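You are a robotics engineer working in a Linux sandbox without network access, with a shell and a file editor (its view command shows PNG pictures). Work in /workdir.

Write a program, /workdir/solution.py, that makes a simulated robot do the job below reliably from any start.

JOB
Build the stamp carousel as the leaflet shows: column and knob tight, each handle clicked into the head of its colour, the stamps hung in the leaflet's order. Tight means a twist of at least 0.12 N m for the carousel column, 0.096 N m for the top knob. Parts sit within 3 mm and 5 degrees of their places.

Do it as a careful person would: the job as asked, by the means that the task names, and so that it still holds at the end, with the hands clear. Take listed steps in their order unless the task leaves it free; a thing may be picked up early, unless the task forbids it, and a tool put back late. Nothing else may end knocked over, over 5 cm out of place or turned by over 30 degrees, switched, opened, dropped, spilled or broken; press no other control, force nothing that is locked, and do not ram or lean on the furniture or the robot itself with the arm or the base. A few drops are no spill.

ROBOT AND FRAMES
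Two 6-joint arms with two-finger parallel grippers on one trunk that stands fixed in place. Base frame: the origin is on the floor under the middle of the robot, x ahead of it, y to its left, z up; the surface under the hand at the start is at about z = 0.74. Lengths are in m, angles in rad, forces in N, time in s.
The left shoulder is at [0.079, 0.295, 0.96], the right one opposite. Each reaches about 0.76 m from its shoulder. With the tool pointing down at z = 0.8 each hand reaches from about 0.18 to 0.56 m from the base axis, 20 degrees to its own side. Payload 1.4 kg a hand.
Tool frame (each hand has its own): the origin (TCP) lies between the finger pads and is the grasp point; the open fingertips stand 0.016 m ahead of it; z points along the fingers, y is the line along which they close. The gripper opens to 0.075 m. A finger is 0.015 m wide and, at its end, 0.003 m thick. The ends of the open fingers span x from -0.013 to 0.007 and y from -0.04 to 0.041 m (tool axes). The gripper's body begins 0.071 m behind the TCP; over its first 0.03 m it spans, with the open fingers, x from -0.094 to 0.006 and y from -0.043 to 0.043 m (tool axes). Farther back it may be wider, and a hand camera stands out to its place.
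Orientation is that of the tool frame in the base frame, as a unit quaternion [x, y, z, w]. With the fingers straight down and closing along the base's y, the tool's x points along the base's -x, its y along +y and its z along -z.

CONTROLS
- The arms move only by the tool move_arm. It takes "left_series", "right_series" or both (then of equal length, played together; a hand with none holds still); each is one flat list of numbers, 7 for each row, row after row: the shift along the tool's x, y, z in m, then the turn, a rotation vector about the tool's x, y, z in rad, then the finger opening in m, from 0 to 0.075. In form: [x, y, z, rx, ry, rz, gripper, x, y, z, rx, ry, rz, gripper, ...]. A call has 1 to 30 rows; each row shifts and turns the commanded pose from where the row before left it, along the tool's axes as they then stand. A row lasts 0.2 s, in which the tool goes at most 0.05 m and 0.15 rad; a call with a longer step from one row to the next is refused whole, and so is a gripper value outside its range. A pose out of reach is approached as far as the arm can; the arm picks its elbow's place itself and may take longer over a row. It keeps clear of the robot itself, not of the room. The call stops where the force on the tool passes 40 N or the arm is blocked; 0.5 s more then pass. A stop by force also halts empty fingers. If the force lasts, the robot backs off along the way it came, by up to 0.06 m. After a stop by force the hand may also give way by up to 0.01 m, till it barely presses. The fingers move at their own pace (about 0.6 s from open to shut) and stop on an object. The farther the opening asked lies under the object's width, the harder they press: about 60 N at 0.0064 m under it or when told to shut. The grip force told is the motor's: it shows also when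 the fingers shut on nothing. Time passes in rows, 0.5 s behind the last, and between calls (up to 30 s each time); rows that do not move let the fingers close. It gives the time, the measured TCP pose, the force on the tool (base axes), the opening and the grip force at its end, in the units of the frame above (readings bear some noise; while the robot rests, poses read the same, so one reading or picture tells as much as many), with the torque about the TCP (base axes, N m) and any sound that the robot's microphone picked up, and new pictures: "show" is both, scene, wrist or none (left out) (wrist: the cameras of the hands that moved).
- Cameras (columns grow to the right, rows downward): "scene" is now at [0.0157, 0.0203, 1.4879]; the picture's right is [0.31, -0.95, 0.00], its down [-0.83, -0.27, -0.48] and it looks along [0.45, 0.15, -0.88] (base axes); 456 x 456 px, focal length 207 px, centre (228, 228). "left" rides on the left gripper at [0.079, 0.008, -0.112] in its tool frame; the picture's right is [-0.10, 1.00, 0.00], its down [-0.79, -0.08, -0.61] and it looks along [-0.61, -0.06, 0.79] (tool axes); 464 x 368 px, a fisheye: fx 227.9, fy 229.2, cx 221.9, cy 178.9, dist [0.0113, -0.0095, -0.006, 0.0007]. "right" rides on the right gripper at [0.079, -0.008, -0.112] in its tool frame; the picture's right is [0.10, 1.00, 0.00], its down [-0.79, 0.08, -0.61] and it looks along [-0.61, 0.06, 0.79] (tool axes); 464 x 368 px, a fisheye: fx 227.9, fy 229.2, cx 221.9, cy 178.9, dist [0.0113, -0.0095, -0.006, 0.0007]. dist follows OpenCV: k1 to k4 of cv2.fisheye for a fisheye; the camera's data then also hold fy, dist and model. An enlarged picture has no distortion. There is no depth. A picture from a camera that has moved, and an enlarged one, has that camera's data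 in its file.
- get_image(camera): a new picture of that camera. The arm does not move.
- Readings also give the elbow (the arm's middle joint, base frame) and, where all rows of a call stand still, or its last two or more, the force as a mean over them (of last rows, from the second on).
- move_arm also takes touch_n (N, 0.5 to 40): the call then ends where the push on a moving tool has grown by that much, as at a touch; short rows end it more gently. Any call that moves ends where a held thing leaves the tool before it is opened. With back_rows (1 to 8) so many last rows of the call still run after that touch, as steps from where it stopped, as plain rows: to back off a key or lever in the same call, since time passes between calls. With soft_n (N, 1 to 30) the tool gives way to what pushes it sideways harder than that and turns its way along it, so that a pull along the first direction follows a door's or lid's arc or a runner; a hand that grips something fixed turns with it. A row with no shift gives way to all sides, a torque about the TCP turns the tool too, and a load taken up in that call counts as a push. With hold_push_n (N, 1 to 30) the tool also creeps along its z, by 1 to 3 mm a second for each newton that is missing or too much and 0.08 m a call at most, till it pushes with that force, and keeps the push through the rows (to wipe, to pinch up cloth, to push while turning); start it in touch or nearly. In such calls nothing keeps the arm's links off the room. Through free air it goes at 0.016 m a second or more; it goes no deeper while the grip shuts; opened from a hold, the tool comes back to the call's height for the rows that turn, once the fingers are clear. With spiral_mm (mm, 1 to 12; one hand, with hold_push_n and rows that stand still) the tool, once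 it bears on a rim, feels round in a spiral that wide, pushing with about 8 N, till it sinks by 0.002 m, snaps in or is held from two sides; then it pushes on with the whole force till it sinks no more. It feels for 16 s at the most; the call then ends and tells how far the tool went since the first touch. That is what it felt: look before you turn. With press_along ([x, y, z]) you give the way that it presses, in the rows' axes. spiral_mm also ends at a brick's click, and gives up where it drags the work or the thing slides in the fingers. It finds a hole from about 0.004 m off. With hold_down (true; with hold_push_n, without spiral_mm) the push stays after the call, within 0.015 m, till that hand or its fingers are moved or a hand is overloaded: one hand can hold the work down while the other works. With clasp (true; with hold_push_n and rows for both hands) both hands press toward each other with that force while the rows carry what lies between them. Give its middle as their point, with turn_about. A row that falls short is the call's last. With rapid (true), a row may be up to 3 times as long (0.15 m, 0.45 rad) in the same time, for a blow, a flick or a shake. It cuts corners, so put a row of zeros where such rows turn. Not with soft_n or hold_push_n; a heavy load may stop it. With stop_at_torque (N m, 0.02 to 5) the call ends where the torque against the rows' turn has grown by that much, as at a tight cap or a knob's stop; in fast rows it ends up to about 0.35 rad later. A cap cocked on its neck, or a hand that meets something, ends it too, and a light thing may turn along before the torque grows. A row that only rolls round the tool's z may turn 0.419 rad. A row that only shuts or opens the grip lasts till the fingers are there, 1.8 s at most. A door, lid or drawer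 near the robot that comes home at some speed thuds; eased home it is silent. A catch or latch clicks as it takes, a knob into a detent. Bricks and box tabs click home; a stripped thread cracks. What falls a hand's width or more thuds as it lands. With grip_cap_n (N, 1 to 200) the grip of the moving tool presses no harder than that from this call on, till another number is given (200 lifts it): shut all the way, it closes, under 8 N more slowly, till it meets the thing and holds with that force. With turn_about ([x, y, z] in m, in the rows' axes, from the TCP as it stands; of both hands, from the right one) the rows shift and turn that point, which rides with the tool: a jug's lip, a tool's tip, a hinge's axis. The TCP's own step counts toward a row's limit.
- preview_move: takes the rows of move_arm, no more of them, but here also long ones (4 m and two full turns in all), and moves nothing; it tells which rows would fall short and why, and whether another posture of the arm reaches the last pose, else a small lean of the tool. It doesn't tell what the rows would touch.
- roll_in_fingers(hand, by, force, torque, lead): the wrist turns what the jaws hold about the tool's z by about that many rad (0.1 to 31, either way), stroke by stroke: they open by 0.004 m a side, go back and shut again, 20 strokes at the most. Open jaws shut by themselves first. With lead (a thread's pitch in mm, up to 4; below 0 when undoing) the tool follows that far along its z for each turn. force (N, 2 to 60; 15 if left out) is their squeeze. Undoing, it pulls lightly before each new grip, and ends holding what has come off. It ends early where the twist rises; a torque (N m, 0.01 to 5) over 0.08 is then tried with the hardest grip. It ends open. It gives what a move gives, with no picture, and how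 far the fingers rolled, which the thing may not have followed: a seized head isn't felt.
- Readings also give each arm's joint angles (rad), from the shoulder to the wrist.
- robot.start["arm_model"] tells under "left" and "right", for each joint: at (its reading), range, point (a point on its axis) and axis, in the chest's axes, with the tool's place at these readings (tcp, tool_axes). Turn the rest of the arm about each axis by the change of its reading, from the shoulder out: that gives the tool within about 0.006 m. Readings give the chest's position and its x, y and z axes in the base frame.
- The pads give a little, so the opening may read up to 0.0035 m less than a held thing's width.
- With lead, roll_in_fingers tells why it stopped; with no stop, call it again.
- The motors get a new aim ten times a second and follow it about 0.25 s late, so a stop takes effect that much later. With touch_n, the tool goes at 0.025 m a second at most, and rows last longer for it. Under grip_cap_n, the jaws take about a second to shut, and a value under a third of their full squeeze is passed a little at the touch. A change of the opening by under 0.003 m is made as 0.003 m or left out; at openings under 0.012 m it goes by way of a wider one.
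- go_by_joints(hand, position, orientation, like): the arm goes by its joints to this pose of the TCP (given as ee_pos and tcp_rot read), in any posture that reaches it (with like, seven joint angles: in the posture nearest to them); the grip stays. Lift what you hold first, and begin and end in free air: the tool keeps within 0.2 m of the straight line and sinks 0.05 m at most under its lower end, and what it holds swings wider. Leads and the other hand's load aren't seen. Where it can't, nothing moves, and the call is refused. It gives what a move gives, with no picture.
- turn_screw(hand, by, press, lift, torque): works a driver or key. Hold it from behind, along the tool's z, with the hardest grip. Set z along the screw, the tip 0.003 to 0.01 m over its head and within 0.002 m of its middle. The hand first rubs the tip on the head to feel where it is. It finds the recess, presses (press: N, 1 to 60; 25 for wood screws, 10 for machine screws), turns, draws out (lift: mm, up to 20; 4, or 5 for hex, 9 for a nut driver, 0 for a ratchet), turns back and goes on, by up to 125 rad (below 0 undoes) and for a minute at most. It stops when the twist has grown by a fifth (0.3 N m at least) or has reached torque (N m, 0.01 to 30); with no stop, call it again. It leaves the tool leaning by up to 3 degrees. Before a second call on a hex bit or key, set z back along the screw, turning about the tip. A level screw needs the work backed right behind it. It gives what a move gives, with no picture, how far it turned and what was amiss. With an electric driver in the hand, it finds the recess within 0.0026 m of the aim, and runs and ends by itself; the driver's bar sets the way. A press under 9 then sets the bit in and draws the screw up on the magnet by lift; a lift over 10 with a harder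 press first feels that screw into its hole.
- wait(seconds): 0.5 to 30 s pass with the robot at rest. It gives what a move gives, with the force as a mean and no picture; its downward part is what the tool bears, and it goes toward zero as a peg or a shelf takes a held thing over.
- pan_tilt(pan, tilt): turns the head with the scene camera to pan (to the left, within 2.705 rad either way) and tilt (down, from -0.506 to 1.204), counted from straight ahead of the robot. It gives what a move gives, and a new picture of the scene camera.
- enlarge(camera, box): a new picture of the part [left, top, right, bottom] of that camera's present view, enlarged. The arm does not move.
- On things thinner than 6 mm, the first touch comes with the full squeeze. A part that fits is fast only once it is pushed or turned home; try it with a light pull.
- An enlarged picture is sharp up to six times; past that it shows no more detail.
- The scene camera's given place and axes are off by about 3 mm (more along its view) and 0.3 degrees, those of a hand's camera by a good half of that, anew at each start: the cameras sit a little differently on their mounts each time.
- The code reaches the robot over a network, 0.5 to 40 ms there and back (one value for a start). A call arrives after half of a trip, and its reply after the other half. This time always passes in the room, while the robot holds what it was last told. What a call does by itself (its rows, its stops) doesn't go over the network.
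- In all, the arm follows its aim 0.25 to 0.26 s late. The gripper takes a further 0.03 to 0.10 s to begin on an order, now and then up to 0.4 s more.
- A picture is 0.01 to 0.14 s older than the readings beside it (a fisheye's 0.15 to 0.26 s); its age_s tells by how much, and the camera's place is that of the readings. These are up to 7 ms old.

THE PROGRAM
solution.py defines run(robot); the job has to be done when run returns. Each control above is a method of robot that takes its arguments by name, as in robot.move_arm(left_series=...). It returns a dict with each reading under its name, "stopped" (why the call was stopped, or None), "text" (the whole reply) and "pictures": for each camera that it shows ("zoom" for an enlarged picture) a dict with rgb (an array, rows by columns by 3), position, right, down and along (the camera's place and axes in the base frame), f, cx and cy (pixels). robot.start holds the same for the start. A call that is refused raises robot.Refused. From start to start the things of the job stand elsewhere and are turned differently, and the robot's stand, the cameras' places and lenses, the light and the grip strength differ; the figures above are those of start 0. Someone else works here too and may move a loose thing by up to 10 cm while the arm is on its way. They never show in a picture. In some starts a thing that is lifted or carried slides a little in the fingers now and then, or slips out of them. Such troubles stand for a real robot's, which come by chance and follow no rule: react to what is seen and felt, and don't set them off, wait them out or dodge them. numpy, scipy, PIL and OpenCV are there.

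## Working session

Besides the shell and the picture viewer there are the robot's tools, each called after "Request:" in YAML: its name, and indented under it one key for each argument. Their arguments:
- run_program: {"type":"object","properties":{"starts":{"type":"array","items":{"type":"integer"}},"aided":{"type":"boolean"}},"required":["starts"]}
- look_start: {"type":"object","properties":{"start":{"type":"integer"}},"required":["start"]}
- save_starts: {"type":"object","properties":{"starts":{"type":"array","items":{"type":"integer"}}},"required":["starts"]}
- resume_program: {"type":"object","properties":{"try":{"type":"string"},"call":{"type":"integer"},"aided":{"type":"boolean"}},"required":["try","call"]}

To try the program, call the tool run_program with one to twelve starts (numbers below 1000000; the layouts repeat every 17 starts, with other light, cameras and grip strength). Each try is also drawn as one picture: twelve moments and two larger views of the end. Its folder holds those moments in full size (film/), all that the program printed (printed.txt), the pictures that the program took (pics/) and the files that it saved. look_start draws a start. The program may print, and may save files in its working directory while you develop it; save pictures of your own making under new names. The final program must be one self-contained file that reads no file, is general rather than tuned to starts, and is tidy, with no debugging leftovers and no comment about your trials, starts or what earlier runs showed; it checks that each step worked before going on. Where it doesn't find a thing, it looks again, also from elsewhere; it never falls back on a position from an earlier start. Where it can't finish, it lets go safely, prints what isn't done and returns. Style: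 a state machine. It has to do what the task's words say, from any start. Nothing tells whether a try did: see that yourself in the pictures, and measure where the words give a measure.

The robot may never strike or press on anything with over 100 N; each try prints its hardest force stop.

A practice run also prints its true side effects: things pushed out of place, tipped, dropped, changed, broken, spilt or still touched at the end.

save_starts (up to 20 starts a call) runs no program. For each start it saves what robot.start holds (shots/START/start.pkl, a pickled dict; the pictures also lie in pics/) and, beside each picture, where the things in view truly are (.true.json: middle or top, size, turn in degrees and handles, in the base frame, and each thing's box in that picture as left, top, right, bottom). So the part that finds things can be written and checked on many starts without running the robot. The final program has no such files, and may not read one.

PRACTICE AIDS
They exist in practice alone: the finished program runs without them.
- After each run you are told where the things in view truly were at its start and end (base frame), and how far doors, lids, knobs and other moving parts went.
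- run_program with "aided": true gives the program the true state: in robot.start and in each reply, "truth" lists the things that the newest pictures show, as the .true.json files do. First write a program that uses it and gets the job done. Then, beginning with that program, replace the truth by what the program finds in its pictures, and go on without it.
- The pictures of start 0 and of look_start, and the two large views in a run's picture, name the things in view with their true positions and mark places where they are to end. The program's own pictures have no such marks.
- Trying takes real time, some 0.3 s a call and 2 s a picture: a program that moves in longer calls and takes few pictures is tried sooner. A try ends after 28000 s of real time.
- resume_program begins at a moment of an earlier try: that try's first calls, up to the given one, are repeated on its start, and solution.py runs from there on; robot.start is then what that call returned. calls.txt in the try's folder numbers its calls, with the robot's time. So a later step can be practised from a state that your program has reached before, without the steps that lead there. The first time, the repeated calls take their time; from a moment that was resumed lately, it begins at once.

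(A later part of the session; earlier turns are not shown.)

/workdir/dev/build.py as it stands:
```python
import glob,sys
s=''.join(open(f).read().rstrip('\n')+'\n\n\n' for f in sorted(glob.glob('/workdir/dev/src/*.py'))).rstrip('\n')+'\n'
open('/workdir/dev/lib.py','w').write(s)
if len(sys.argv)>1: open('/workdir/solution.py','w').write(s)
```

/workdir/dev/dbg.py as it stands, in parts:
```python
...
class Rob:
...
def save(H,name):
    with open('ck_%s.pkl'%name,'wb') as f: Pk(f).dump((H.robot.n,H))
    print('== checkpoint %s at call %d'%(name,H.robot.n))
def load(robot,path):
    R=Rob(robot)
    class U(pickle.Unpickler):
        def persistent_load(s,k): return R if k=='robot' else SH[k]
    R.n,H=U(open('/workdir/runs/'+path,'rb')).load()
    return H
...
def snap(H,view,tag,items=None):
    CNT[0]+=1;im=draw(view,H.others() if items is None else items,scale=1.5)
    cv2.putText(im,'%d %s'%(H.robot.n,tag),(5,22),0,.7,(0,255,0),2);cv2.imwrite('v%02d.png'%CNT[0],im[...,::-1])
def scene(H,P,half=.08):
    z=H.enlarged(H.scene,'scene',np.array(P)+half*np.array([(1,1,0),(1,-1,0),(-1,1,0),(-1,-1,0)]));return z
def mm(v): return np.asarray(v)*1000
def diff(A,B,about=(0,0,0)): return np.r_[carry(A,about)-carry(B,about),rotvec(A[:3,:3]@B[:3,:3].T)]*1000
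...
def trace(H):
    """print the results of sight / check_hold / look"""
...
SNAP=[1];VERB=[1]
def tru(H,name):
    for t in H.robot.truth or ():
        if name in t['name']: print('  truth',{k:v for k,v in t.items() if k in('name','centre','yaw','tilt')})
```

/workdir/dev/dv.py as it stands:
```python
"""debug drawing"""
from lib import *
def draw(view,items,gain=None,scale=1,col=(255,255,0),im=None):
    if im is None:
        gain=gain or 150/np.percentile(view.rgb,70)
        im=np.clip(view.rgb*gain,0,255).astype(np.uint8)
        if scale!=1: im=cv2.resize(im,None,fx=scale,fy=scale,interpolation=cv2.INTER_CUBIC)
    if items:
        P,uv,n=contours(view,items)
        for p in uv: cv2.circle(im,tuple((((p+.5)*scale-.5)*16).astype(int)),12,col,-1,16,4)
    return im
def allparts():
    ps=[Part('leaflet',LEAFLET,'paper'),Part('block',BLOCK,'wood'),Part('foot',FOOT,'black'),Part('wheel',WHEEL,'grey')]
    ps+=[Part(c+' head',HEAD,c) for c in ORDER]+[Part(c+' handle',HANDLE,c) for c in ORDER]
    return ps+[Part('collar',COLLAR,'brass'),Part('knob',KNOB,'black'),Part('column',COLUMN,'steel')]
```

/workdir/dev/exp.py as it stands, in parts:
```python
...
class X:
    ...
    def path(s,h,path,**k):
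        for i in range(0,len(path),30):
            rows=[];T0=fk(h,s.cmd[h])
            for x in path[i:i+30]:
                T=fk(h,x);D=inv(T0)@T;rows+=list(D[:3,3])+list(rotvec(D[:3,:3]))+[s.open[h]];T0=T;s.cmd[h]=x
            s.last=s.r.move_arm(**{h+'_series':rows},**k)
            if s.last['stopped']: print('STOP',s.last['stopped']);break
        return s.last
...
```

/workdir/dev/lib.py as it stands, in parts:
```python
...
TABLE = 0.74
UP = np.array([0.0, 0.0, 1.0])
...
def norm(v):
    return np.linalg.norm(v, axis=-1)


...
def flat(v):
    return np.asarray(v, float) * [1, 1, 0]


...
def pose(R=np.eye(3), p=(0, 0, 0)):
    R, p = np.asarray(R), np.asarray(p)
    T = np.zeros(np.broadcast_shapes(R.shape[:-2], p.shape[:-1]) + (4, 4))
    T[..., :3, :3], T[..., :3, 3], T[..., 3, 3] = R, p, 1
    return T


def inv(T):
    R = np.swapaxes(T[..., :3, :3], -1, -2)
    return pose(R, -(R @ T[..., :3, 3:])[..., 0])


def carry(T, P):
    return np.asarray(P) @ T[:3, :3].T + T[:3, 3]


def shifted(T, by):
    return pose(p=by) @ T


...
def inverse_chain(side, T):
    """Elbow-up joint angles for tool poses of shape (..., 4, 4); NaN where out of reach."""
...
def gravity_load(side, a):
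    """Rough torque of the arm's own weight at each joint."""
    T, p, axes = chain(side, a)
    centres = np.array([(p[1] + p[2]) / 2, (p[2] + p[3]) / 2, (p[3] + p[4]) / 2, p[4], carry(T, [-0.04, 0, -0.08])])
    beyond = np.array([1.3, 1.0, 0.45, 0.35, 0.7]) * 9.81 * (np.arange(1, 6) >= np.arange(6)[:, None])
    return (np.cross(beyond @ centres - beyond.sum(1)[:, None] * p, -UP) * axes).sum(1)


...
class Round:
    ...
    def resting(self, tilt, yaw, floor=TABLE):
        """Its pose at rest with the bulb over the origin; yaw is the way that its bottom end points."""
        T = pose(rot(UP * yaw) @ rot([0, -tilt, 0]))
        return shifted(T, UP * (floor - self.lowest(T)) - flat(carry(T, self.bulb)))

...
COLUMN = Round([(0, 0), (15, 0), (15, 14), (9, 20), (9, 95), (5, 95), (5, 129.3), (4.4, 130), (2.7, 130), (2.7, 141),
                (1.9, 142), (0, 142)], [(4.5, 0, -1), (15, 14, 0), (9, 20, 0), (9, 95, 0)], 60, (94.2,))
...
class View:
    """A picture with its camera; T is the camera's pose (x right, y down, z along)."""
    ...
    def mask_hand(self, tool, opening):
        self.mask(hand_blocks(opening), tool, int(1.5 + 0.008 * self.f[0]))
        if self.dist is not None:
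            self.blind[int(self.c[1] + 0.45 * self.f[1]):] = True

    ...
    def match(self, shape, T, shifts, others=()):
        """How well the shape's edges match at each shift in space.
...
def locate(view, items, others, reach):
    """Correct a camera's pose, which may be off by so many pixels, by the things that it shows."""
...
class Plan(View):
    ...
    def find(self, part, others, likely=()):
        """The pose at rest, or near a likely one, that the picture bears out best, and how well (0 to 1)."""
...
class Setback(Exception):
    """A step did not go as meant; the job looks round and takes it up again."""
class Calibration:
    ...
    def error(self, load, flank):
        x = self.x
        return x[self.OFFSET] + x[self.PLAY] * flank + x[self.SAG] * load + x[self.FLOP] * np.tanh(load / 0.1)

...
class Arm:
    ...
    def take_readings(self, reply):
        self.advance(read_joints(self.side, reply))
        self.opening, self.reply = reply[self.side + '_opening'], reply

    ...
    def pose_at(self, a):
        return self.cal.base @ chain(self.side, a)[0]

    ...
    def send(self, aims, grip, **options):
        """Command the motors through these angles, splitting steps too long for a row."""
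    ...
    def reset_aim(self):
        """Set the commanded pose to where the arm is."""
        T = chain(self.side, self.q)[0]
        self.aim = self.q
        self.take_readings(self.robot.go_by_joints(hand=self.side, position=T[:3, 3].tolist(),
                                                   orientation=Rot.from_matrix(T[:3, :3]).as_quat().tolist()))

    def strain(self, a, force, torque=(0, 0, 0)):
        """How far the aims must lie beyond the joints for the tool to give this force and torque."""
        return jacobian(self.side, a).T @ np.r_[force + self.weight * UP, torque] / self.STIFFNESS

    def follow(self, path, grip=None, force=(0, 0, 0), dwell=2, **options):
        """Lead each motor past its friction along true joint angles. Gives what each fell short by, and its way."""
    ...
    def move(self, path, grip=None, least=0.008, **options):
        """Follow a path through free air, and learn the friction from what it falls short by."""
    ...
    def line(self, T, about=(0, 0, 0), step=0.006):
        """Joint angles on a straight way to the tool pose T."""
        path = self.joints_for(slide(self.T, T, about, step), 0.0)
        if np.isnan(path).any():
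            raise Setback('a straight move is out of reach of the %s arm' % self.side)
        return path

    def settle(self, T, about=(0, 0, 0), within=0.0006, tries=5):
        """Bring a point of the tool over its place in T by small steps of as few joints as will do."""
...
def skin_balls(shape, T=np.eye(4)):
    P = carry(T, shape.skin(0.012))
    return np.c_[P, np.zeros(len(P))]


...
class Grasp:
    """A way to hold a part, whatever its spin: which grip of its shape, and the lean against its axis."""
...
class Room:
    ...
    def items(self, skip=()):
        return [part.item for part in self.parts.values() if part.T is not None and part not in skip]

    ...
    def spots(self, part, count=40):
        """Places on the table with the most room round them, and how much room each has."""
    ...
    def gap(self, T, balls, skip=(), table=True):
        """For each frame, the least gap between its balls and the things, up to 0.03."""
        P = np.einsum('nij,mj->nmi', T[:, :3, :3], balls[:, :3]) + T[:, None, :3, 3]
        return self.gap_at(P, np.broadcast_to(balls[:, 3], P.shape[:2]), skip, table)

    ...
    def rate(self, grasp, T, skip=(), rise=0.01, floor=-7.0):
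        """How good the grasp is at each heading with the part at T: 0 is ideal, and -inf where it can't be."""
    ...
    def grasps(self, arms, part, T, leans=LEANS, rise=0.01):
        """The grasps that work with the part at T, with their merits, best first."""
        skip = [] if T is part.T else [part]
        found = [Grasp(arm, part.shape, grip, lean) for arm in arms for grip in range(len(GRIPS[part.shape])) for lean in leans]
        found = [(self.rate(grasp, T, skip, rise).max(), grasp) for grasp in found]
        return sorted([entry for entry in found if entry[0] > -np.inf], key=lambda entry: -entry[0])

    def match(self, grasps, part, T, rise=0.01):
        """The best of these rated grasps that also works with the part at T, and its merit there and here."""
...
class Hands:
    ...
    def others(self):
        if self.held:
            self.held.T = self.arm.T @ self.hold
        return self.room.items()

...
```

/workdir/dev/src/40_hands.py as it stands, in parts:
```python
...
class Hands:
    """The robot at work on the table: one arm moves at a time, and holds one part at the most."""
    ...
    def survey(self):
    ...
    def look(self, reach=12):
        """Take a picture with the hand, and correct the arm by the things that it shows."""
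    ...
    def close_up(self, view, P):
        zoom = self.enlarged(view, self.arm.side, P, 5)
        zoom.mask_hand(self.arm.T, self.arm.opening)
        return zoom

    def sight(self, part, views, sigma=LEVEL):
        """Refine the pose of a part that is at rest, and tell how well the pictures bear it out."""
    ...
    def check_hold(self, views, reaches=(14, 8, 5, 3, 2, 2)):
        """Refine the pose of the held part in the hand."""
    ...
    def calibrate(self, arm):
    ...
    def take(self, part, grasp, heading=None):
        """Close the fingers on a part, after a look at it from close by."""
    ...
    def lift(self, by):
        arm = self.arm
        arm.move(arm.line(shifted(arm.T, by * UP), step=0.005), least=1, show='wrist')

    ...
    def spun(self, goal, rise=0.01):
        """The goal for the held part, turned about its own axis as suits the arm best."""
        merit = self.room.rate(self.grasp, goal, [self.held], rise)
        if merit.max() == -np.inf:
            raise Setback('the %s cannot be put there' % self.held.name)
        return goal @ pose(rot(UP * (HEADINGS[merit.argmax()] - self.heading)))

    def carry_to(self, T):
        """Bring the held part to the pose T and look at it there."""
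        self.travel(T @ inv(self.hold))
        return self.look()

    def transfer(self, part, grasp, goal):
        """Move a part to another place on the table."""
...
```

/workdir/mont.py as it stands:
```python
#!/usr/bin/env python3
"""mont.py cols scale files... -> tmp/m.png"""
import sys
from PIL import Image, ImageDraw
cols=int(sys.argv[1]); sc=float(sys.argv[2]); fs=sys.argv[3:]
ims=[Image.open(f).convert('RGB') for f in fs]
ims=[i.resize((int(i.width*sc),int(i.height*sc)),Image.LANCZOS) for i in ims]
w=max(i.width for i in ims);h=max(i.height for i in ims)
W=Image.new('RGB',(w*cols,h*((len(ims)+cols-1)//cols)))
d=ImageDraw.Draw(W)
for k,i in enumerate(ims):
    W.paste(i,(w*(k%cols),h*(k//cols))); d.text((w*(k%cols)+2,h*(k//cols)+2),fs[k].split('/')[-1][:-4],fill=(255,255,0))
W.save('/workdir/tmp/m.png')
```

View /workdir/tmp/m.png

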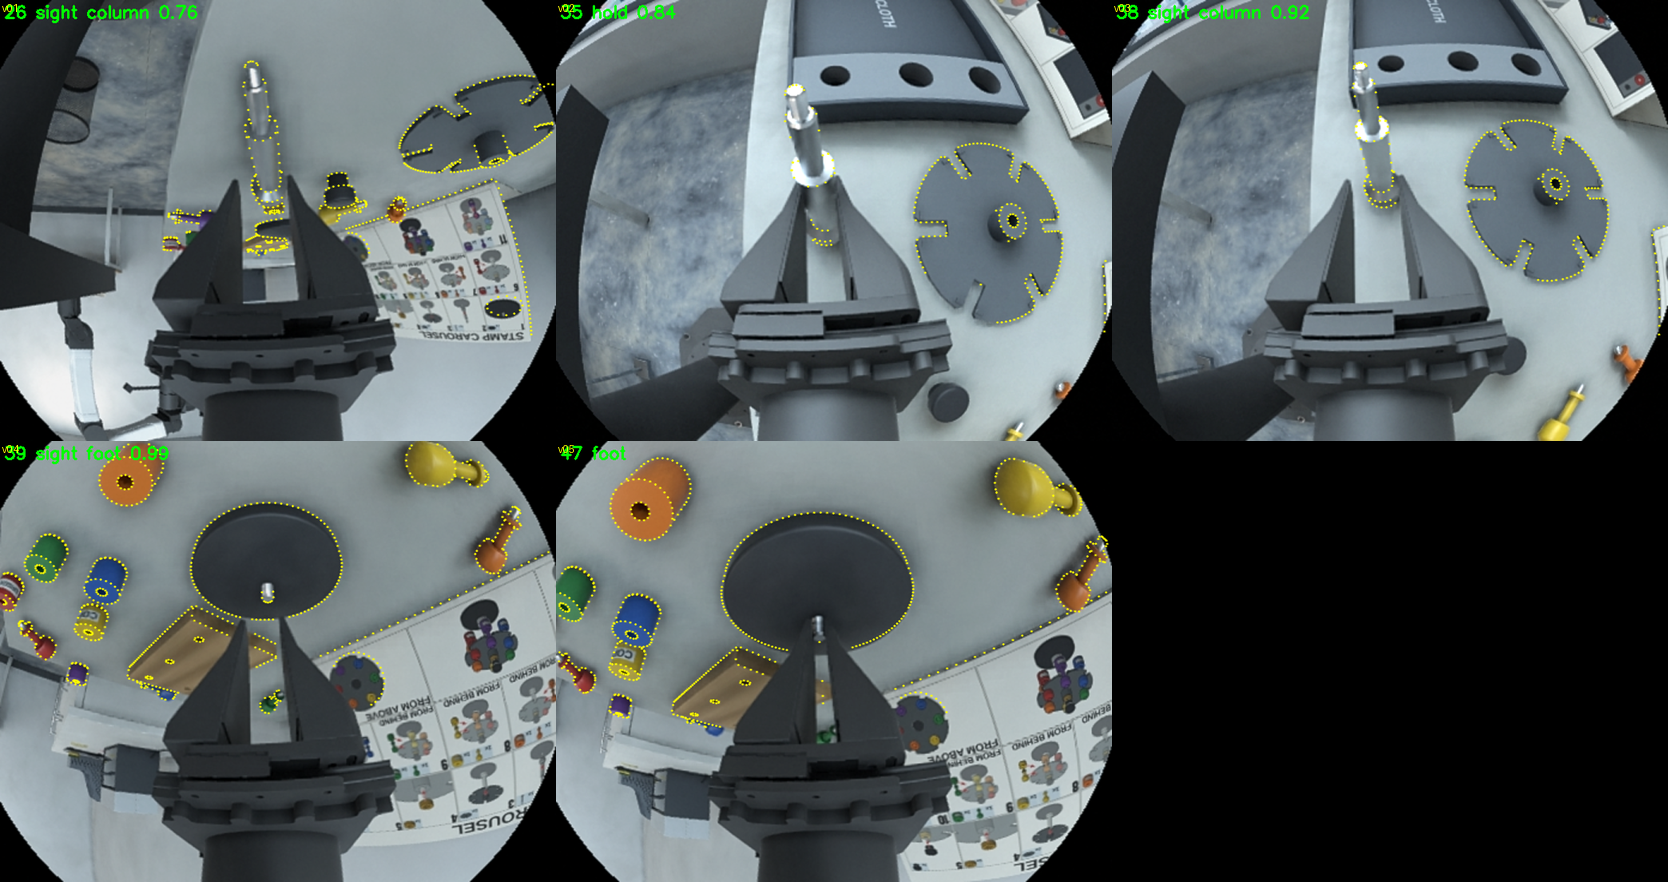

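Request:
resume_program:
  try: "016_start1"
  call: 44

```text
start 1: the program ran to its end; ended at 160 s after 11 calls; force stops 0; side effects: sc foot is still touched; picture: runs/017_start1/film.png
truly, at the start (base frame, m): carousel foot middle [0.51, -0.04, 0.757], turned 93.0 degrees; stamp wheel middle [0.518, 0.316, 0.752], turned 177.0 degrees; brass collar middle [0.428, 0.088, 0.745], turned 137.0 degrees; stamp head middle [0.318, -0.199, 0.752], turned 176.0 degrees; stamp head middle [0.393, -0.025, 0.752], turned -3.0 degrees; stamp head middle [0.417, -0.193, 0.752], turned -134.0 degrees; stamp head middle [0.358, -0.126, 0.752], turned -45.0 degrees; stamp head middle [0.413, -0.122, 0.752], turned 12.0 degrees; stamp head middle [0.428, -0.358, 0.752], turned 51.0 degrees; carousel column middle [0.355, 0.236, 0.751], turned -179.0 degrees; top knob middle [0.452, 0.186, 0.754], turned -18.0 degrees; stamp handle middle [0.357, -0.284, 0.752], turned -165.0 degrees; stamp handle middle [0.599, 0.133, 0.752], turned -155.0 degrees; stamp handle middle [0.515, 0.109, 0.752], turned -27.0 degrees; stamp handle middle [0.725, -0.24, 0.752], turned 107.0 degrees; stamp handle middle [0.547, -0.315, 0.752], turned -177.0 degrees
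truly, at the end (base frame, m): carousel foot middle [0.511, -0.041, 0.775], turned 93.0 degrees; stamp wheel middle [0.518, 0.316, 0.752], turned 177.0 degrees; brass collar middle [0.428, 0.088, 0.745], turned 137.0 degrees; stamp head middle [0.318, -0.199, 0.752], turned 176.0 degrees; stamp head middle [0.393, -0.025, 0.752], turned -3.0 degrees; stamp head middle [0.417, -0.193, 0.752], turned -134.0 degrees; stamp head middle [0.358, -0.126, 0.752], turned -45.0 degrees; stamp head middle [0.413, -0.122, 0.752], turned 12.0 degrees; stamp head middle [0.428, -0.358, 0.752], turned 51.0 degrees; carousel column middle [0.367, 0.33, 0.811], turned -99.0 degrees; stamp handle middle [0.357, -0.284, 0.752], turned -165.0 degrees; stamp handle middle [0.599, 0.133, 0.752], turned -155.0 degrees; stamp handle middle [0.515, 0.109, 0.752], turned -27.0 degrees; stamp handle middle [0.725, -0.24, 0.752], turned 107.0 degrees; stamp handle middle [0.547, -0.315, 0.752], turned -177.0 degrees; stamp handle middle [0.336, 0.038, 0.752], turned -178.0 degrees
3 short [  0.1 -17.7 -11.1  20.4   0.2  -0.4] [-1.1  0.8  1.1  4.2  5.9  0.2] [-8.5, 7.3, -6.6]
5 short [ -0.5 -15.3  -8.9   7.4   1.2  -0.1] [-2.9  2.1  1.7  9.6 13.7  0.2] [-3.0, 0.9, -8.0]
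7 short [ -1.5 -15.2  -6.4  -0.6  -0.4   0.5] [-3.6  3.   2.  13.2 17.8  0.4] [-5.0, 3.6, -10.0]
9 short [ -1.4 -14.6  -2.7  -9.8  -0.8  -0.4] [-4.3  3.9  2.8 16.7 22.1  1.2] [-1.4, 1.5, -10.3]
11 short [ -1.4 -13.9  -1.3 -10.1  -0.1   0.1] [-3.9  3.2  3.6 15.1 19.9  0.6] [-0.3, 0.1, -12.2]
13 short [ -1.1 -11.3   9.   -1.7  -0.4   0.3] [0.3 0.2 8.4 3.  3.8 0.7] [2.6, -1.9, -12.9]
13 short [ -0.5 -20.8   9.8  -3.8  -0.2   0. ] [-0.8  1.1 21.7  9.2 11.7  0.9] [2.2, -1.6, -13.7]
13 short [ -0.1  -4.4  18.3 -13.5  -0.2   0.7] [ 1.5 -0.6 17.8 -0.3 -1.1  0.4] [8.5, -7.2, -9.8]
13 short [ -1.3 -19.8   8.1  -4.1   0.9  -1.5] [-1.   1.4 21.7  9.4 13.   1.8] [-2.7, 2.6, -13.9]
13 short [ -0.5  -2.8  29.1 -21.   -0.4   1.7] [ 2.5 -1.9 21.2 -2.6 -4.7 -1.6] [3.9, -2.2, -11.2]
  [55] locate 0.92 [-1.4  1.9 -3.2  5.7  6.4  0.4]
  [55] hold 0.95 [ -0.2  -0.2   0.9   0.1 -21.5  -0. ]
```

```bash
cd /workdir/dev
cat >> src/40_hands.py <<'EOF'

    def shift(self, part, worth, least=-np.inf, upright=True):
        """Move a part to the free place where worth(T) is highest, if that is over least."""
        room = self.room
        picks = room.grasps(self.arms, part, part.T)
        picks = [entry for arm in self.arms for entry in [entry for entry in picks if entry[1].arm is arm][:8]]
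        picks = sorted([(0.3 * merit, grasp) for merit, grasp in picks], key=lambda entry: -entry[0])
        yaws = [0] if upright else np.arange(12) * np.pi / 6
        best = least, None, None
        for spot, free in room.spots(part):
            crowd = 0.5 * np.exp((0.035 - free) / 0.015) + 0.3 * norm(flat(spot - part.place))
            for yaw in yaws if -0.3 - crowd > best[0] else ():
                T = shifted(part.shape.resting(0 if upright else part.shape.tilts[-1], yaw), spot)
                T = shifted(T, flat(spot - carry(T, part.shape.middle)))
                if room.gap(T[None], skin_balls(part.shape), [part], False)[0] < 0.012:
                    continue
                value = worth(T) - crowd
                if value > best[0]:
                    merit, grasp = room.match(picks, part, T)
                    best = max(best, (value + 0.25 * merit, grasp, T), key=lambda entry: entry[0])
        if best[1]:
            self.transfer(part, *best[1:])
        return bool(best[1])

    def choose(self, part, puts, upright=True):
        """The best of these rated grasps with which to take a part, which is first moved if none is good where it is."""
        room = self.room
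        for _ in range(2):
            merit, grasp = room.match(puts, part, part.T)
            if not puts or merit > puts[0][0] - 1.0:
                break
            if not self.shift(part, lambda T: room.match(puts[:5], part, T)[0], merit, upright):
                break
        merit, grasp = room.match(puts, part, part.T)
        if grasp is None:
            raise Setback('no way to take the %s' % part.name)
        return grasp

    def aim_at(self, base, height):
        """Hold the held part over a part, on its axis and at this height on it, and correct both by close-ups."""
        arm, part = self.arm, self.held
        spin = inv(base.T) @ self.spun(base.T @ pose(p=height * UP))
        view = self.carry_to(shifted(base.T @ spin, 0.006 * UP))
        box = np.array([(x, y, 0) for x in (-1, 1) for y in (-1, 1)]) * 0.022
        zoom = self.close_up(view, np.vstack([part.place + box, carry(base.T, height * UP - 0.02 * UP) + box]))
        if self.check_hold([view, zoom]) < 0.3:
            raise Setback('the %s is not in the fingers as it was' % part.name)
        if self.sight(base, [view, zoom]) < 0.3:
            raise Setback('the %s is not where it was' % base.name)
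        tool, tip = base.T @ spin @ inv(self.hold), self.hold[:3, 3]
        arm.move(arm.line(tool, tip, 0.003), least=1)
        arm.settle(tool, tip, 0.0004)
        return tool
EOF
python3 build.py
cat > ../solution.py <<'EOF'
import sys; sys.path.insert(0,'/workdir/dev')
from dbg import *
def run(robot):
    H=Hands(Rob(robot));t=time.time();H.survey()
    for A in H.arms[::-1]: H.calibrate(A)
    save(H,'cal');trace(H);R=H.room;L=H.arms[0];t=time.time()
    p=R['column'];top=Grasp(L,COLUMN,0,0)
    spot=max(R.spots(p),key=lambda s:R.rate(top,pose(p=s[0]+TABLE*UP),[p]).max()+10*s[1])[0];goal=pose(p=spot+TABLE*UP);print(spot*1000)
    puts=R.grasps([L],p,goal,np.radians([-60,-55,-50,-45,-40,45,50,55,60,65]));print([(round(m,1),g.grip,round(np.degrees(g.lean))) for m,g in puts[:8]])
    g=H.choose(p,puts,False);print(g.grip,np.degrees(g.lean),'%.0f s'%(time.time()-t))
    H.transfer(p,g,goal);save(H,'stood');print('%.0f s'%(time.time()-t))
    H.take(p,top);H.lift(.045);F=R['foot'];tool=H.aim_at(F,.037);print('aim',diff(L.T,tool,H.hold[:3,3]));save(H,'aimed')
    for k in range(4):
        L.follow(L.line(shifted(tool,-.004*(k+1)*UP),step=.002));print(mm(carry(inv(F.T),(L.T@H.hold)[:3,3])),L.reply['left_wrist_force'])
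    save(H,'down');tru(H,'column')
    v=H.look();snap(H,H.close_up(v,carry(F.T,[(.03,.03,0),(-.03,-.03,.05)])),'down');snap(H,scene(H,F.place),'scene')
EOF
```

```text
(no output)
```

Request:
run_program:
  starts: [0]
  aided: true

```text
start 0: the program ran to its end; ended at 180 s after 59 calls; force stops 0; side effects: sc column is still touched; picture: runs/018_start0/film.png
truly, at the start (base frame, m): carousel foot middle [0.418, 0.264, 0.757], turned -169.0 degrees; stamp wheel middle [0.442, 0.45, 0.752], turned -17.0 degrees; brass collar middle [0.395, 0.112, 0.745], turned -8.0 degrees; stamp head middle [0.341, 0.029, 0.752], turned -74.0 degrees; stamp head middle [0.315, 0.183, 0.752], turned 6.0 degrees; stamp head middle [0.288, 0.089, 0.752], turned 155.0 degrees; stamp head middle [0.631, -0.178, 0.752], turned -127.0 degrees; stamp head middle [0.644, -0.008, 0.752], turned -115.0 degrees; stamp head middle [0.336, -0.175, 0.752], turned 66.0 degrees; carousel column middle [0.5, 0.063, 0.751], turned 134.0 degrees; top knob middle [0.551, 0.052, 0.754], turned 13.0 degrees; stamp handle middle [0.468, 0.13, 0.752], turned 138.0 degrees; stamp handle middle [0.3, -0.073, 0.752], turned 83.0 degrees; stamp handle middle [0.544, 0.262, 0.752], turned -136.0 degrees; stamp handle middle [0.374, -0.074, 0.752], turned 45.0 degrees; stamp handle middle [0.542, 0.159, 0.752], turned -82.0 degrees
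truly, at the end (base frame, m): carousel foot middle [0.418, 0.264, 0.757], turned -169.0 degrees; stamp wheel middle [0.442, 0.45, 0.752], turned -17.0 degrees; brass collar middle [0.395, 0.112, 0.745], turned -8.0 degrees; stamp head middle [0.341, 0.029, 0.752], turned -74.0 degrees; stamp head middle [0.315, 0.183, 0.752], turned 6.0 degrees; stamp head middle [0.288, 0.089, 0.752], turned 155.0 degrees; stamp head middle [0.631, -0.178, 0.752], turned -127.0 degrees; stamp head middle [0.644, -0.008, 0.752], turned -115.0 degrees; stamp head middle [0.336, -0.175, 0.752], turned 66.0 degrees; carousel column middle [0.42, 0.266, 0.845], turned 99.0 degrees; top knob middle [0.551, 0.052, 0.754], turned 13.0 degrees; stamp handle middle [0.468, 0.13, 0.752], turned 138.0 degrees; stamp handle middle [0.3, -0.073, 0.752], turned 83.0 degrees; stamp handle middle [0.544, 0.262, 0.752], turned -136.0 degrees; stamp handle middle [0.374, -0.074, 0.752], turned 45.0 degrees; stamp handle middle [0.542, 0.159, 0.752], turned -82.0 degrees
== checkpoint cal at call 25
[336.9 354.6   0. ]
[(np.float64(-0.2), 0, -40), (np.float64(-0.3), 0, -45), (np.float64(-0.3), 0, -50), (np.float64(-0.3), 0, -55), (np.float64(-0.4), 1, -40), (np.float64(-0.4), 0, -60), (np.float64(-0.4), 1, -45), (np.float64(-0.4), 0, 45)]
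1 -55.0 0 s
  [26] locate 0.93 [ 0.1 -0.1  0.6 -3.1 -2.   0.2]
  [26] sight column 0.68 [ -0.9  -0.7  -0.  -11. ]
  [35] locate 0.86 [ 0.4  0.2 -1.1  9.5  1.3 -4.8]
  [35] hold 0.75 [-0.4 -0.3  0.   0.1 -1.1  0.1]
  [38] locate 0.90 [-0.7 -0.   0.4  2.2  0.6  0.8]
  [38] sight column 0.71 [ 0.1 -0.3  0.   0. ]
== checkpoint stood at call 38
34 s
  [39] locate 0.86 [-0.1  0.4  0.2 -0.6  3.5 -7. ]
  [39] sight column 0.81 [-0.2  1.   0.  -0. ]
  [48] locate 0.87 [-0.6 -1.3  0.1  0.1 -0.8 -4.1]
  [49] hold 0.86 [ 0.2 -0.2 -0.9  3.2  1.2 -0. ]
  [49] sight foot 0.98 [ 0.2  0.3  0.  -0. ]
aim [ 0.1 -0.2  0.4  0.2  0.1 -1.1]
== checkpoint aimed at call 52
[ 2.2 -0.  34.5] [1.8, -0.9, -0.2]
[ 2.5 -0.1 34.3] [2.5, -0.7, 2.4]
[ 2.5 -0.1 34.1] [5.6, -0.9, 6.0]
[ 2.8 -0.  33.7] [0.9, -0.1, 6.1]
== checkpoint down at call 56
  truth {'name': 'carousel column', 'centre': [0.42, 0.266, 0.845], 'yaw': 99.0, 'tilt': 0}
  [57] locate 0.86 [ 1.   2.8  0.5 -2.6  8.4  3.6]
```

```bash
cd /workdir; python3 mont.py 4 0.65 runs/018_start0/v0*.png
```

```text
(no output)
```

View /workdir/tmp/m.png

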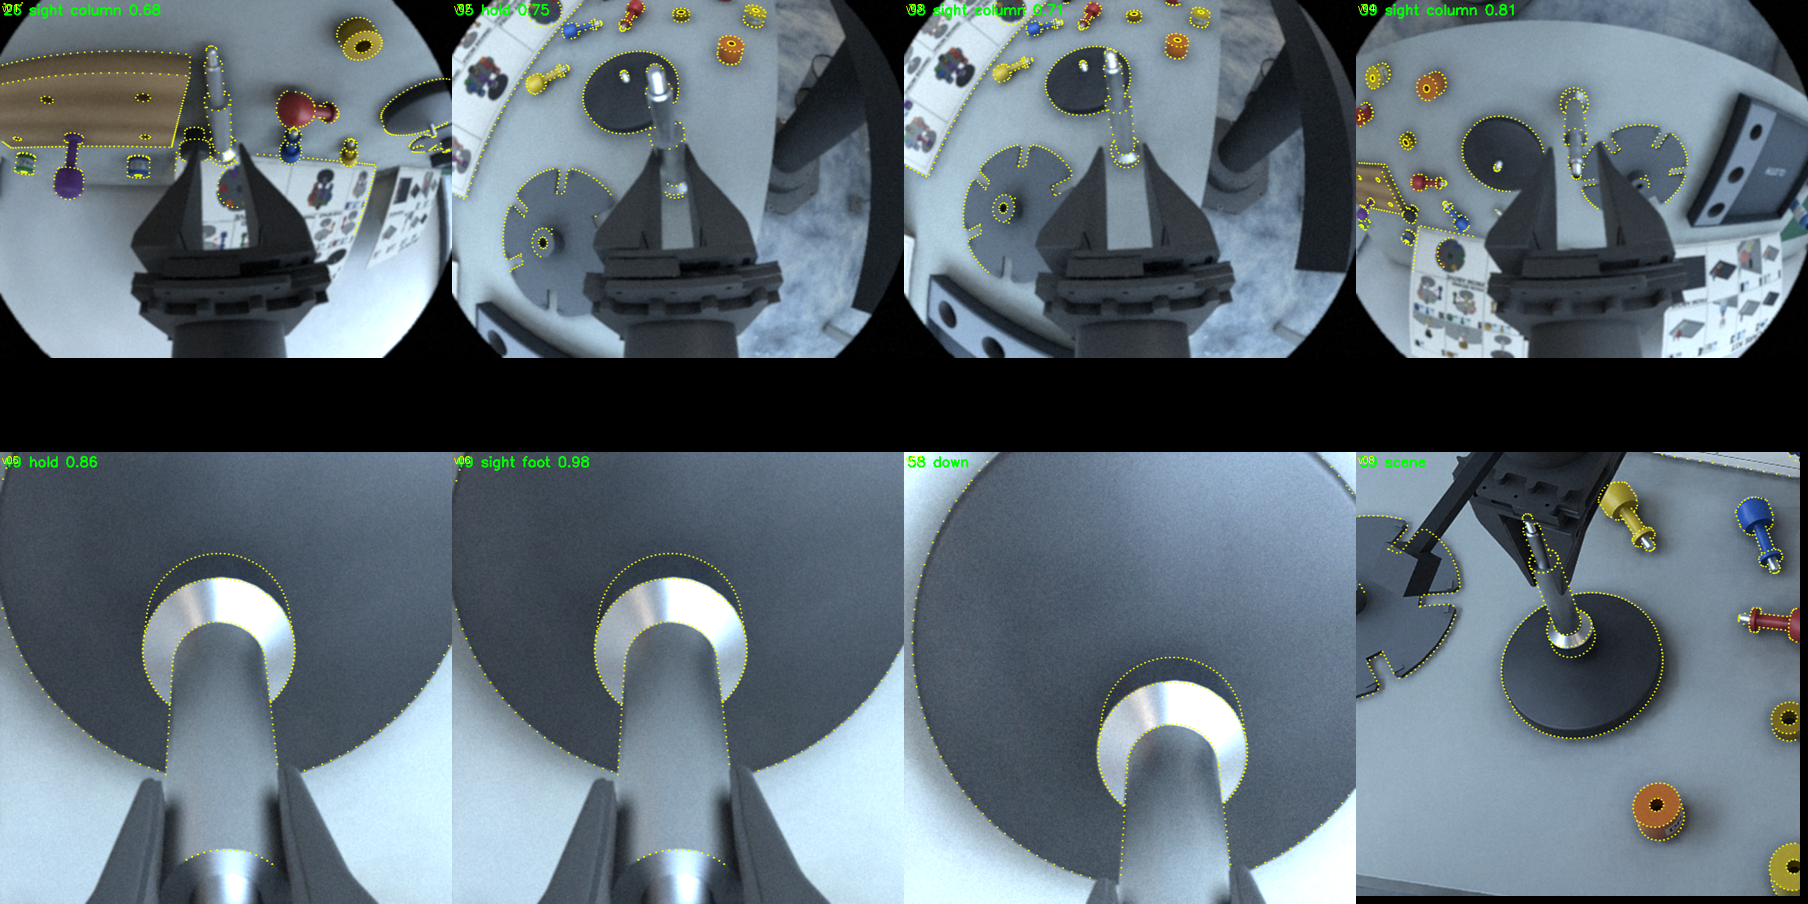

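```bash
cd /workdir; cat > solution.py <<'EOF'
import sys; sys.path.insert(0,'/workdir/dev')
from dbg import *
def run(robot):
    H=load(robot,'018_start0/ck_down.pkl');trace(H);R=H.room;A=L=H.arms[0];F=R['foot'];rb=H.robot
    def st(tag): print(tag,mm(carry(inv(F.T),(L.T@H.hold)[:3,3])),mm((L.T@H.hold)[:2,2]),L.reply['left_wrist_force'],L.reply['left_ft_torque'],L.opening,'t %.1f'%rb.clock);tru(H,'column')
    L.reset_aim();st('reset')
    r=rb.move_arm(left_series=[0.,0,0,0,0,0,0]*3,hold_push_n=6,spiral_mm=4);L.take_readings(r);print(r['text'][:700]);st('spiral')
    L.reset_aim();st('reset');save(H,'in')
    v=H.look();st('looked');snap(H,scene(H,F.place,.05),'scene')
    r=rb.roll_in_fingers(hand='left',by=12.,lead=1.25,force=30,torque=.2);L.take_readings(r);print(r['text'][:900]);st('rolled');tru(H,'foot')
    snap(H,scene(H,F.place,.05),'scene')
EOF
```

```text
(no output)
```

Request:
resume_program:
  try: "018_start0"
  call: 56
  aided: true

```text
start 0: the program ran to its end; ended at 219 s after 7 calls; force stops 0; side effects: none; picture: runs/019_start0/film.png
truly, at the start (base frame, m): carousel foot middle [0.418, 0.264, 0.757], turned -169.0 degrees; stamp wheel middle [0.442, 0.45, 0.752], turned -17.0 degrees; brass collar middle [0.395, 0.112, 0.745], turned -8.0 degrees; stamp head middle [0.341, 0.029, 0.752], turned -74.0 degrees; stamp head middle [0.315, 0.183, 0.752], turned 6.0 degrees; stamp head middle [0.288, 0.089, 0.752], turned 155.0 degrees; stamp head middle [0.631, -0.178, 0.752], turned -127.0 degrees; stamp head middle [0.644, -0.008, 0.752], turned -115.0 degrees; stamp head middle [0.336, -0.175, 0.752], turned 66.0 degrees; carousel column middle [0.5, 0.063, 0.751], turned 134.0 degrees; top knob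 middle [0.551, 0.052, 0.754], turned 13.0 degrees; stamp handle middle [0.468, 0.13, 0.752], turned 138.0 degrees; stamp handle middle [0.3, -0.073, 0.752], turned 83.0 degrees; stamp handle middle [0.544, 0.262, 0.752], turned -136.0 degrees; stamp handle middle [0.374, -0.074, 0.752], turned 45.0 degrees; stamp handle middle [0.542, 0.159, 0.752], turned -82.0 degrees
truly, at the end (base frame, m): carousel foot middle [0.418, 0.264, 0.757], turned -169.0 degrees; stamp wheel middle [0.442, 0.45, 0.752], turned -17.0 degrees; brass collar middle [0.395, 0.112, 0.745], turned -8.0 degrees; stamp head middle [0.341, 0.029, 0.752], turned -74.0 degrees; stamp head middle [0.315, 0.183, 0.752], turned 6.0 degrees; stamp head middle [0.288, 0.089, 0.752], turned 155.0 degrees; stamp head middle [0.631, -0.178, 0.752], turned -127.0 degrees; stamp head middle [0.644, -0.008, 0.752], turned -115.0 degrees; stamp head middle [0.336, -0.175, 0.752], turned 66.0 degrees; carousel column middle [0.42, 0.168, 0.759], turned -4.0 degrees; top knob middle [0.551, 0.052, 0.754], turned 13.0 degrees; stamp handle middle [0.468, 0.13, 0.752], turned 138.0 degrees; stamp handle middle [0.3, -0.073, 0.752], turned 83.0 degrees; stamp handle middle [0.374, -0.074, 0.752], turned 45.0 degrees; stamp handle middle [0.542, 0.159, 0.752], turned -82.0 degrees; stamp handle middle [0.531, -0.06, 0.778], turned -90.0 degrees
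, 'tilt': 0}
clock: 196.1
left_ee_pos: [0.4185, 0.2667, 0.8614]
left_tcp_rot: [0.101, 0.995, 0.0, 0.018]
left_wrist_force: [-2.2, -0.2, 5.4]
left_mean force: [0.04, 0.01, 7.6]
left_ft_torque: [-0.02, 0.0, 0.01]
left_opening: 0.0168
left_grasp_force: 60.0
left_joint angles: [0.105, 0.546, 0.0, 1.599, 0.963, 1.571, -0.098]
left_elbow: [0.2161, 0.284, 1.1859]
right_ee_pos: [0.2662, -0.4244, 1.0191]
right_tcp_rot: [0.293, 0.953, -0.017, 0.082]
right_wrist_force: [-0.7, 0.6, -0.8]
right_mean force: [-0.31, 0.12, -0.13]
right_ft_torque: [0.03, -0.02, 0.03]
right_opening: 0.0749
right_grasp_force: 0.0
right_joint angles: [-0.555, -0.094, 0.0, 1.744, 1.325, 1.562, 0.04]
right_elbow: [0.0561, -0.297, 1.2229]
left
spiral [ 2.7  0.7 33.1] [-13.7  -0. ] [-2.2, -0.2, 5.4] [-0.02, 0.0, 0.01] 0.0168 t 196.1
  truth {'name': 'carousel column', 'centre': [0.42, 0.266, 0.845], 'yaw': 98.0, 'tilt': 1}
reset [ 2.8  0.6 33.7] [-14.5  -0.6] [-1.0, -0.8, 1.0] [0.03, -0.04, 0.02] 0.0168 t 196.9
  truth {'name': 'carousel column', 'centre': [0.42, 0.266, 0.845], 'yaw': 98.0, 'tilt': 1}
== checkpoint in at call 59
  [60] locate 0.88 [ 0.3  2.   0.9 -1.9  2.1  2.2]
looked [ 3.   2.3 34.7] [-12.2   1.3] [-1.0, -0.8, 1.0] [0.03, -0.04, 0.02] 0.0168 t 196.9
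  truth {'name': 'carousel column', 'centre': [0.42, 0.266, 0.845], 'yaw': 98.0, 'tilt': 1}
clock: 218.8
left_ee_pos: [0.4215, 0.261, 0.8587]
left_tcp_rot: [0.731, 0.683, 0.005, 0.013]
left_wrist_force: [-0.4, 0.2, 0.0]
left_mean force: [-0.27, 0.11, 1.04]
left_ft_torque: [0.0, 0.03, -0.04]
left_opening: 0.0
left_grasp_force: 45.5
left_joint angles: [0.225, 0.433, 0.0, 1.787, 0.897, 1.566, -1.414]
left_elbow: [0.1869, 0.271, 1.2]
right_ee_pos: [0.2663, -0.4244, 1.0191]
right_tcp_rot: [0.293, 0.953, -0.017, 0.082]
right_wrist_force: [-0.5, 0.3, 0.6]
right_mean force: [-0.33, 0.04, 0.07]
right_ft_torque: [0.01, 0.03, 0.02]
right_opening: 0.0749
right_grasp_force: 0.0
right_joint angles: [-0.555, -0.094, 0.0, 1.744, 1.325, 1.562, 0.04]
right_elbow: [0.0561, -0.297, 1.2229]
chest position: [0.0001, 0.0002, 0.96]
chest axes: [[1.0, 0.0, 0.0], [0.0, 1.0, 0.0], [0.0, 0.0, 1.0]]
head pan, tilt: [0.15, 0.949]
fingers rolled: 1.571
strokes: 2
stopped: the grip shut on nothing
rolled [ 2.9 -1.6 31. ] [-0.7  0.6] [-0.4, 0.2, 0.0] [0.0, 0.03, -0.04] 0.0 t 218.8
  truth {'name': 'carousel column', 'centre': [0.42, 0.168, 0.759], 'yaw': -4.0, 'tilt': 103}
  truth {'name': 'carousel foot', 'centre': [0.418, 0.264, 0.757], 'yaw': -169.0, 'tilt': 0}
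```

```bash
cd /workdir; cat >> dev/dbg.py <<'EOF'
def tail(r):
    t=r['text'];k=t.find('head pan');print('   >>',t[t.find('\n',k)+1:].replace('\n',' | ')[:500], '| stopped:',r['stopped'])
EOF
cat > solution.py <<'EOF'
import sys; sys.path.insert(0,'/workdir/dev')
from dbg import *
def run(robot):
    H=load(robot,'018_start0/ck_aimed.pkl');trace(H);R=H.room;A=L=H.arms[0];F=R['foot'];rb=H.robot;SNAP[0]=0
    def st(tag): print(tag,mm(carry(inv(F.T),(L.T@H.hold)[:3,3])),mm((L.T@H.hold)[:2,2]),L.reply['left_wrist_force'],L.opening,rb.n)
    tool=L.T;tip=H.hold[:3,3];tool=shifted(tool,flat(F.T[:3,3]-carry(tool,tip)));print(mm(L.lead))
    for k in range(6):
        z=carry(L.T,tip)[2]-carry(tool,tip)[2]
        sh,tr=L.follow(L.line(shifted(tool,(z-.002)*UP),tip,.002));st('down');print('     ',mm(tr),mm(sh))
        z=carry(L.T,tip)[2]-carry(tool,tip)[2]
        L.settle(shifted(tool,z*UP),tip,.0005,3);st('   settled')
    L.follow([L.a],force=-5*UP);st('pushed');tru(H,'column')
    v=H.look();z=H.close_up(v,carry(F.T,[(.03,.03,0),(-.03,-.03,.05)]));H.check_hold([v,z]);H.sight(F,[v,z]);st('looked');snap(H,scene(H,F.place,.05),'scene')
    save(H,'in')
EOF
```

```text
(no output)
```

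Request:
resume_program:
  try: "018_start0"
  call: 52
  aided: true

```text
start 0: the program ran to its end; ended at 197 s after 21 calls; force stops 0; side effects: sc column is still touched; picture: runs/020_start0/film.png
truly, at the start (base frame, m): carousel foot middle [0.418, 0.264, 0.757], turned -169.0 degrees; stamp wheel middle [0.442, 0.45, 0.752], turned -17.0 degrees; brass collar middle [0.395, 0.112, 0.745], turned -8.0 degrees; stamp head middle [0.341, 0.029, 0.752], turned -74.0 degrees; stamp head middle [0.315, 0.183, 0.752], turned 6.0 degrees; stamp head middle [0.288, 0.089, 0.752], turned 155.0 degrees; stamp head middle [0.631, -0.178, 0.752], turned -127.0 degrees; stamp head middle [0.644, -0.008, 0.752], turned -115.0 degrees; stamp head middle [0.336, -0.175, 0.752], turned 66.0 degrees; carousel column middle [0.5, 0.063, 0.751], turned 134.0 degrees; top knob middle [0.551, 0.052, 0.754], turned 13.0 degrees; stamp handle middle [0.468, 0.13, 0.752], turned 138.0 degrees; stamp handle middle [0.3, -0.073, 0.752], turned 83.0 degrees; stamp handle middle [0.544, 0.262, 0.752], turned -136.0 degrees; stamp handle middle [0.374, -0.074, 0.752], turned 45.0 degrees; stamp handle middle [0.542, 0.159, 0.752], turned -82.0 degrees
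truly, at the end (base frame, m): carousel foot middle [0.418, 0.264, 0.757], turned -169.0 degrees; stamp wheel middle [0.442, 0.45, 0.752], turned -17.0 degrees; brass collar middle [0.395, 0.112, 0.745], turned -8.0 degrees; stamp head middle [0.341, 0.029, 0.752], turned -74.0 degrees; stamp head middle [0.315, 0.183, 0.752], turned 6.0 degrees; stamp head middle [0.288, 0.089, 0.752], turned 155.0 degrees; stamp head middle [0.631, -0.178, 0.752], turned -127.0 degrees; stamp head middle [0.644, -0.008, 0.752], turned -115.0 degrees; stamp head middle [0.336, -0.175, 0.752], turned 66.0 degrees; carousel column middle [0.419, 0.266, 0.845], turned 99.0 degrees; top knob middle [0.551, 0.052, 0.754], turned 13.0 degrees; stamp handle middle [0.468, 0.13, 0.752], turned 138.0 degrees; stamp handle middle [0.3, -0.073, 0.752], turned 83.0 degrees; stamp handle middle [0.544, 0.262, 0.752], turned -136.0 degrees; stamp handle middle [0.374, -0.074, 0.752], turned 45.0 degrees; stamp handle middle [0.542, 0.159, 0.752], turned -82.0 degrees
[[  9.8  17.1   9.1   9.9  11.4  11.3]
 [ -9.5 -22.6 -12.3 -13.5 -14.4 -10.2]]
down [ 1.8 -0.2 35.4] [-6.8  0.4] [-0.9, -0.4, -0.8] 0.0168 53
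      [ 0.   2.   5.7 -7.8  0.   0. ] [-1.2  2.  -1.8  8.  -0.1 -0.4]
   settled [-0.3 -0.  35.6] [-0.3 -0.1] [-2.9, 0.3, -0.8] 0.0168 55
down [ 2.4 -0.3 34.4] [-8.8  0.7] [-3.1, 0.6, -0.4] 0.0168 56
      [ 0.   4.1  2.3 -6.3  0.   0. ] [ 0.1  3.2 -0.2  7.4 -0.2  1. ]
   settled [-0.1 -0.1 34.9] [-1.3 -0. ] [0.4, -0.5, -1.4] 0.0168 57
down [ 1.6 -0.4 34.4] [-6.6  0.7] [-0.6, 0.1, -0.7] 0.0168 58
      [ 0.   4.7  0.9 -5.1  0.   0. ] [ 0.4  4.5 -0.   3.1  0.2 -0.2]
   settled [ 0.4 -0.2 34.5] [-3.1  0.3] [-0.9, 1.5, -2.0] 0.0168 61
down [ 0.5 -0.2 34.2] [-3.1  0.2] [-2.4, 0.9, 0.2] 0.0168 62
      [ 0.   5.1  1.4 -3.2  0.   4.3] [-0.5  4.3  0.9 -1.2 -0.2  1.2]
   settled [ 0.6 -0.2 34.3] [-3.6  0.4] [0.7, 0.8, -0.3] 0.0168 65
down [ 0.6 -0.1 34.2] [-3.3  0.2] [-2.3, -0.1, -0.7] 0.0168 66
      [ 0.   5.   0.9 -1.9  0.   2.8] [-0.5  4.6  0.9 -1.9 -0.3  3.2]
   settled [ 0.1 -0.1 34.3] [-1.9  0.2] [-3.4, 0.7, -2.1] 0.0168 68
down [ 0.4 -0.2 34.2] [-2.6 -0.5] [-2.8, -0.4, 0.0] 0.0168 69
      [ 0.   4.5  2.3 -4.7  0.   3. ] [ 0.6  4.3  1.9 -2.3 -0.9 -0.3]
   settled [ 0.4 -0.2 34.2] [-2.6 -0.5] [-2.8, -0.4, 0.0] 0.0168 69
pushed [ 0.5 -0.3 33.8] [-3.3  0.1] [0.4, 0.3, 3.2] 0.0168 70
  truth {'name': 'carousel column', 'centre': [0.419, 0.266, 0.845], 'yaw': 99.0, 'tilt': 0}
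  [71] locate 0.87 [ 1.1  3.1  0.5 -1.4  5.7  5.2]
  [72] hold 0.86 [ 0.3 -0.  -0.  -0.2 -1.2 -0. ]
  [72] sight foot 0.95 [-0.  0.  0. -0.]
looked [ 1.1  2.6 34.5] [1.  1.4] [0.4, 0.3, 3.2] 0.0168 72
== checkpoint in at call 73
```

```bash
cd /workdir; cat > solution.py <<'EOF'
import sys; sys.path.insert(0,'/workdir/dev')
from dbg import *
def run(robot):
    H=load(robot,'018_start0/ck_aimed.pkl');R=H.room;A=L=H.arms[0];F=R['foot'];rb=H.robot;SNAP[0]=0;log=[]
    print('flank',L.flank,'play',mm(L.cal.x[18:24]),'last sighting flank',L.cal.sightings[-1][1],mm(L.q-L.cal.sightings[-1][0]))
    L.weight=2.5
    def meas(tag):
        pic=rb.get_image(camera='left')['pictures']['left'];v=View(pic,L.camera);v.mask_hand(L.T,L.opening)
        sup,info=locate(v,R.items([R['leaflet'],R['column']]),H.others(),12)
        T=v.T@inv(L.cal.mount);raw=L.pose_at(L.q+L.cal.error(gravity_load('left',L.q),np.zeros(6)))
        da=inverse_chain('left',inv(L.cal.base)@T)-inverse_chain('left',inv(L.cal.base)@raw)
        print(tag,'dq',mm(L.q-q0),'fl',np.round(L.flank,1),'da',mm(da),'miss',diff(T,L.T,H.hold[:3,3])[:3]);log.append((L.q,da))
    q0=L.q.copy();meas('now')
    L.move(L.line(shifted(L.T,.01*UP),step=.003),least=1);meas('up');q0=L.q.copy()
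    for j,steps in ((0,(15,-3,-3,-3,-3,-3,3,3,3,3)),(4,(15,-4,-4,-4,4,4))):
      for d in steps:
        aim=L.q+L.lead.mean(0)+L.strain(L.a,np.zeros(3));go=aim.copy();go[j]+=d/1000+L.lead[int(d<0),j]-L.lead[:,j].mean();aim[j]+=d/1000
        L.take_readings(L.send([go,go,go,aim],0.));meas('J%d %3d'%(j+1,d))
EOF
```

```text
(no output)
```

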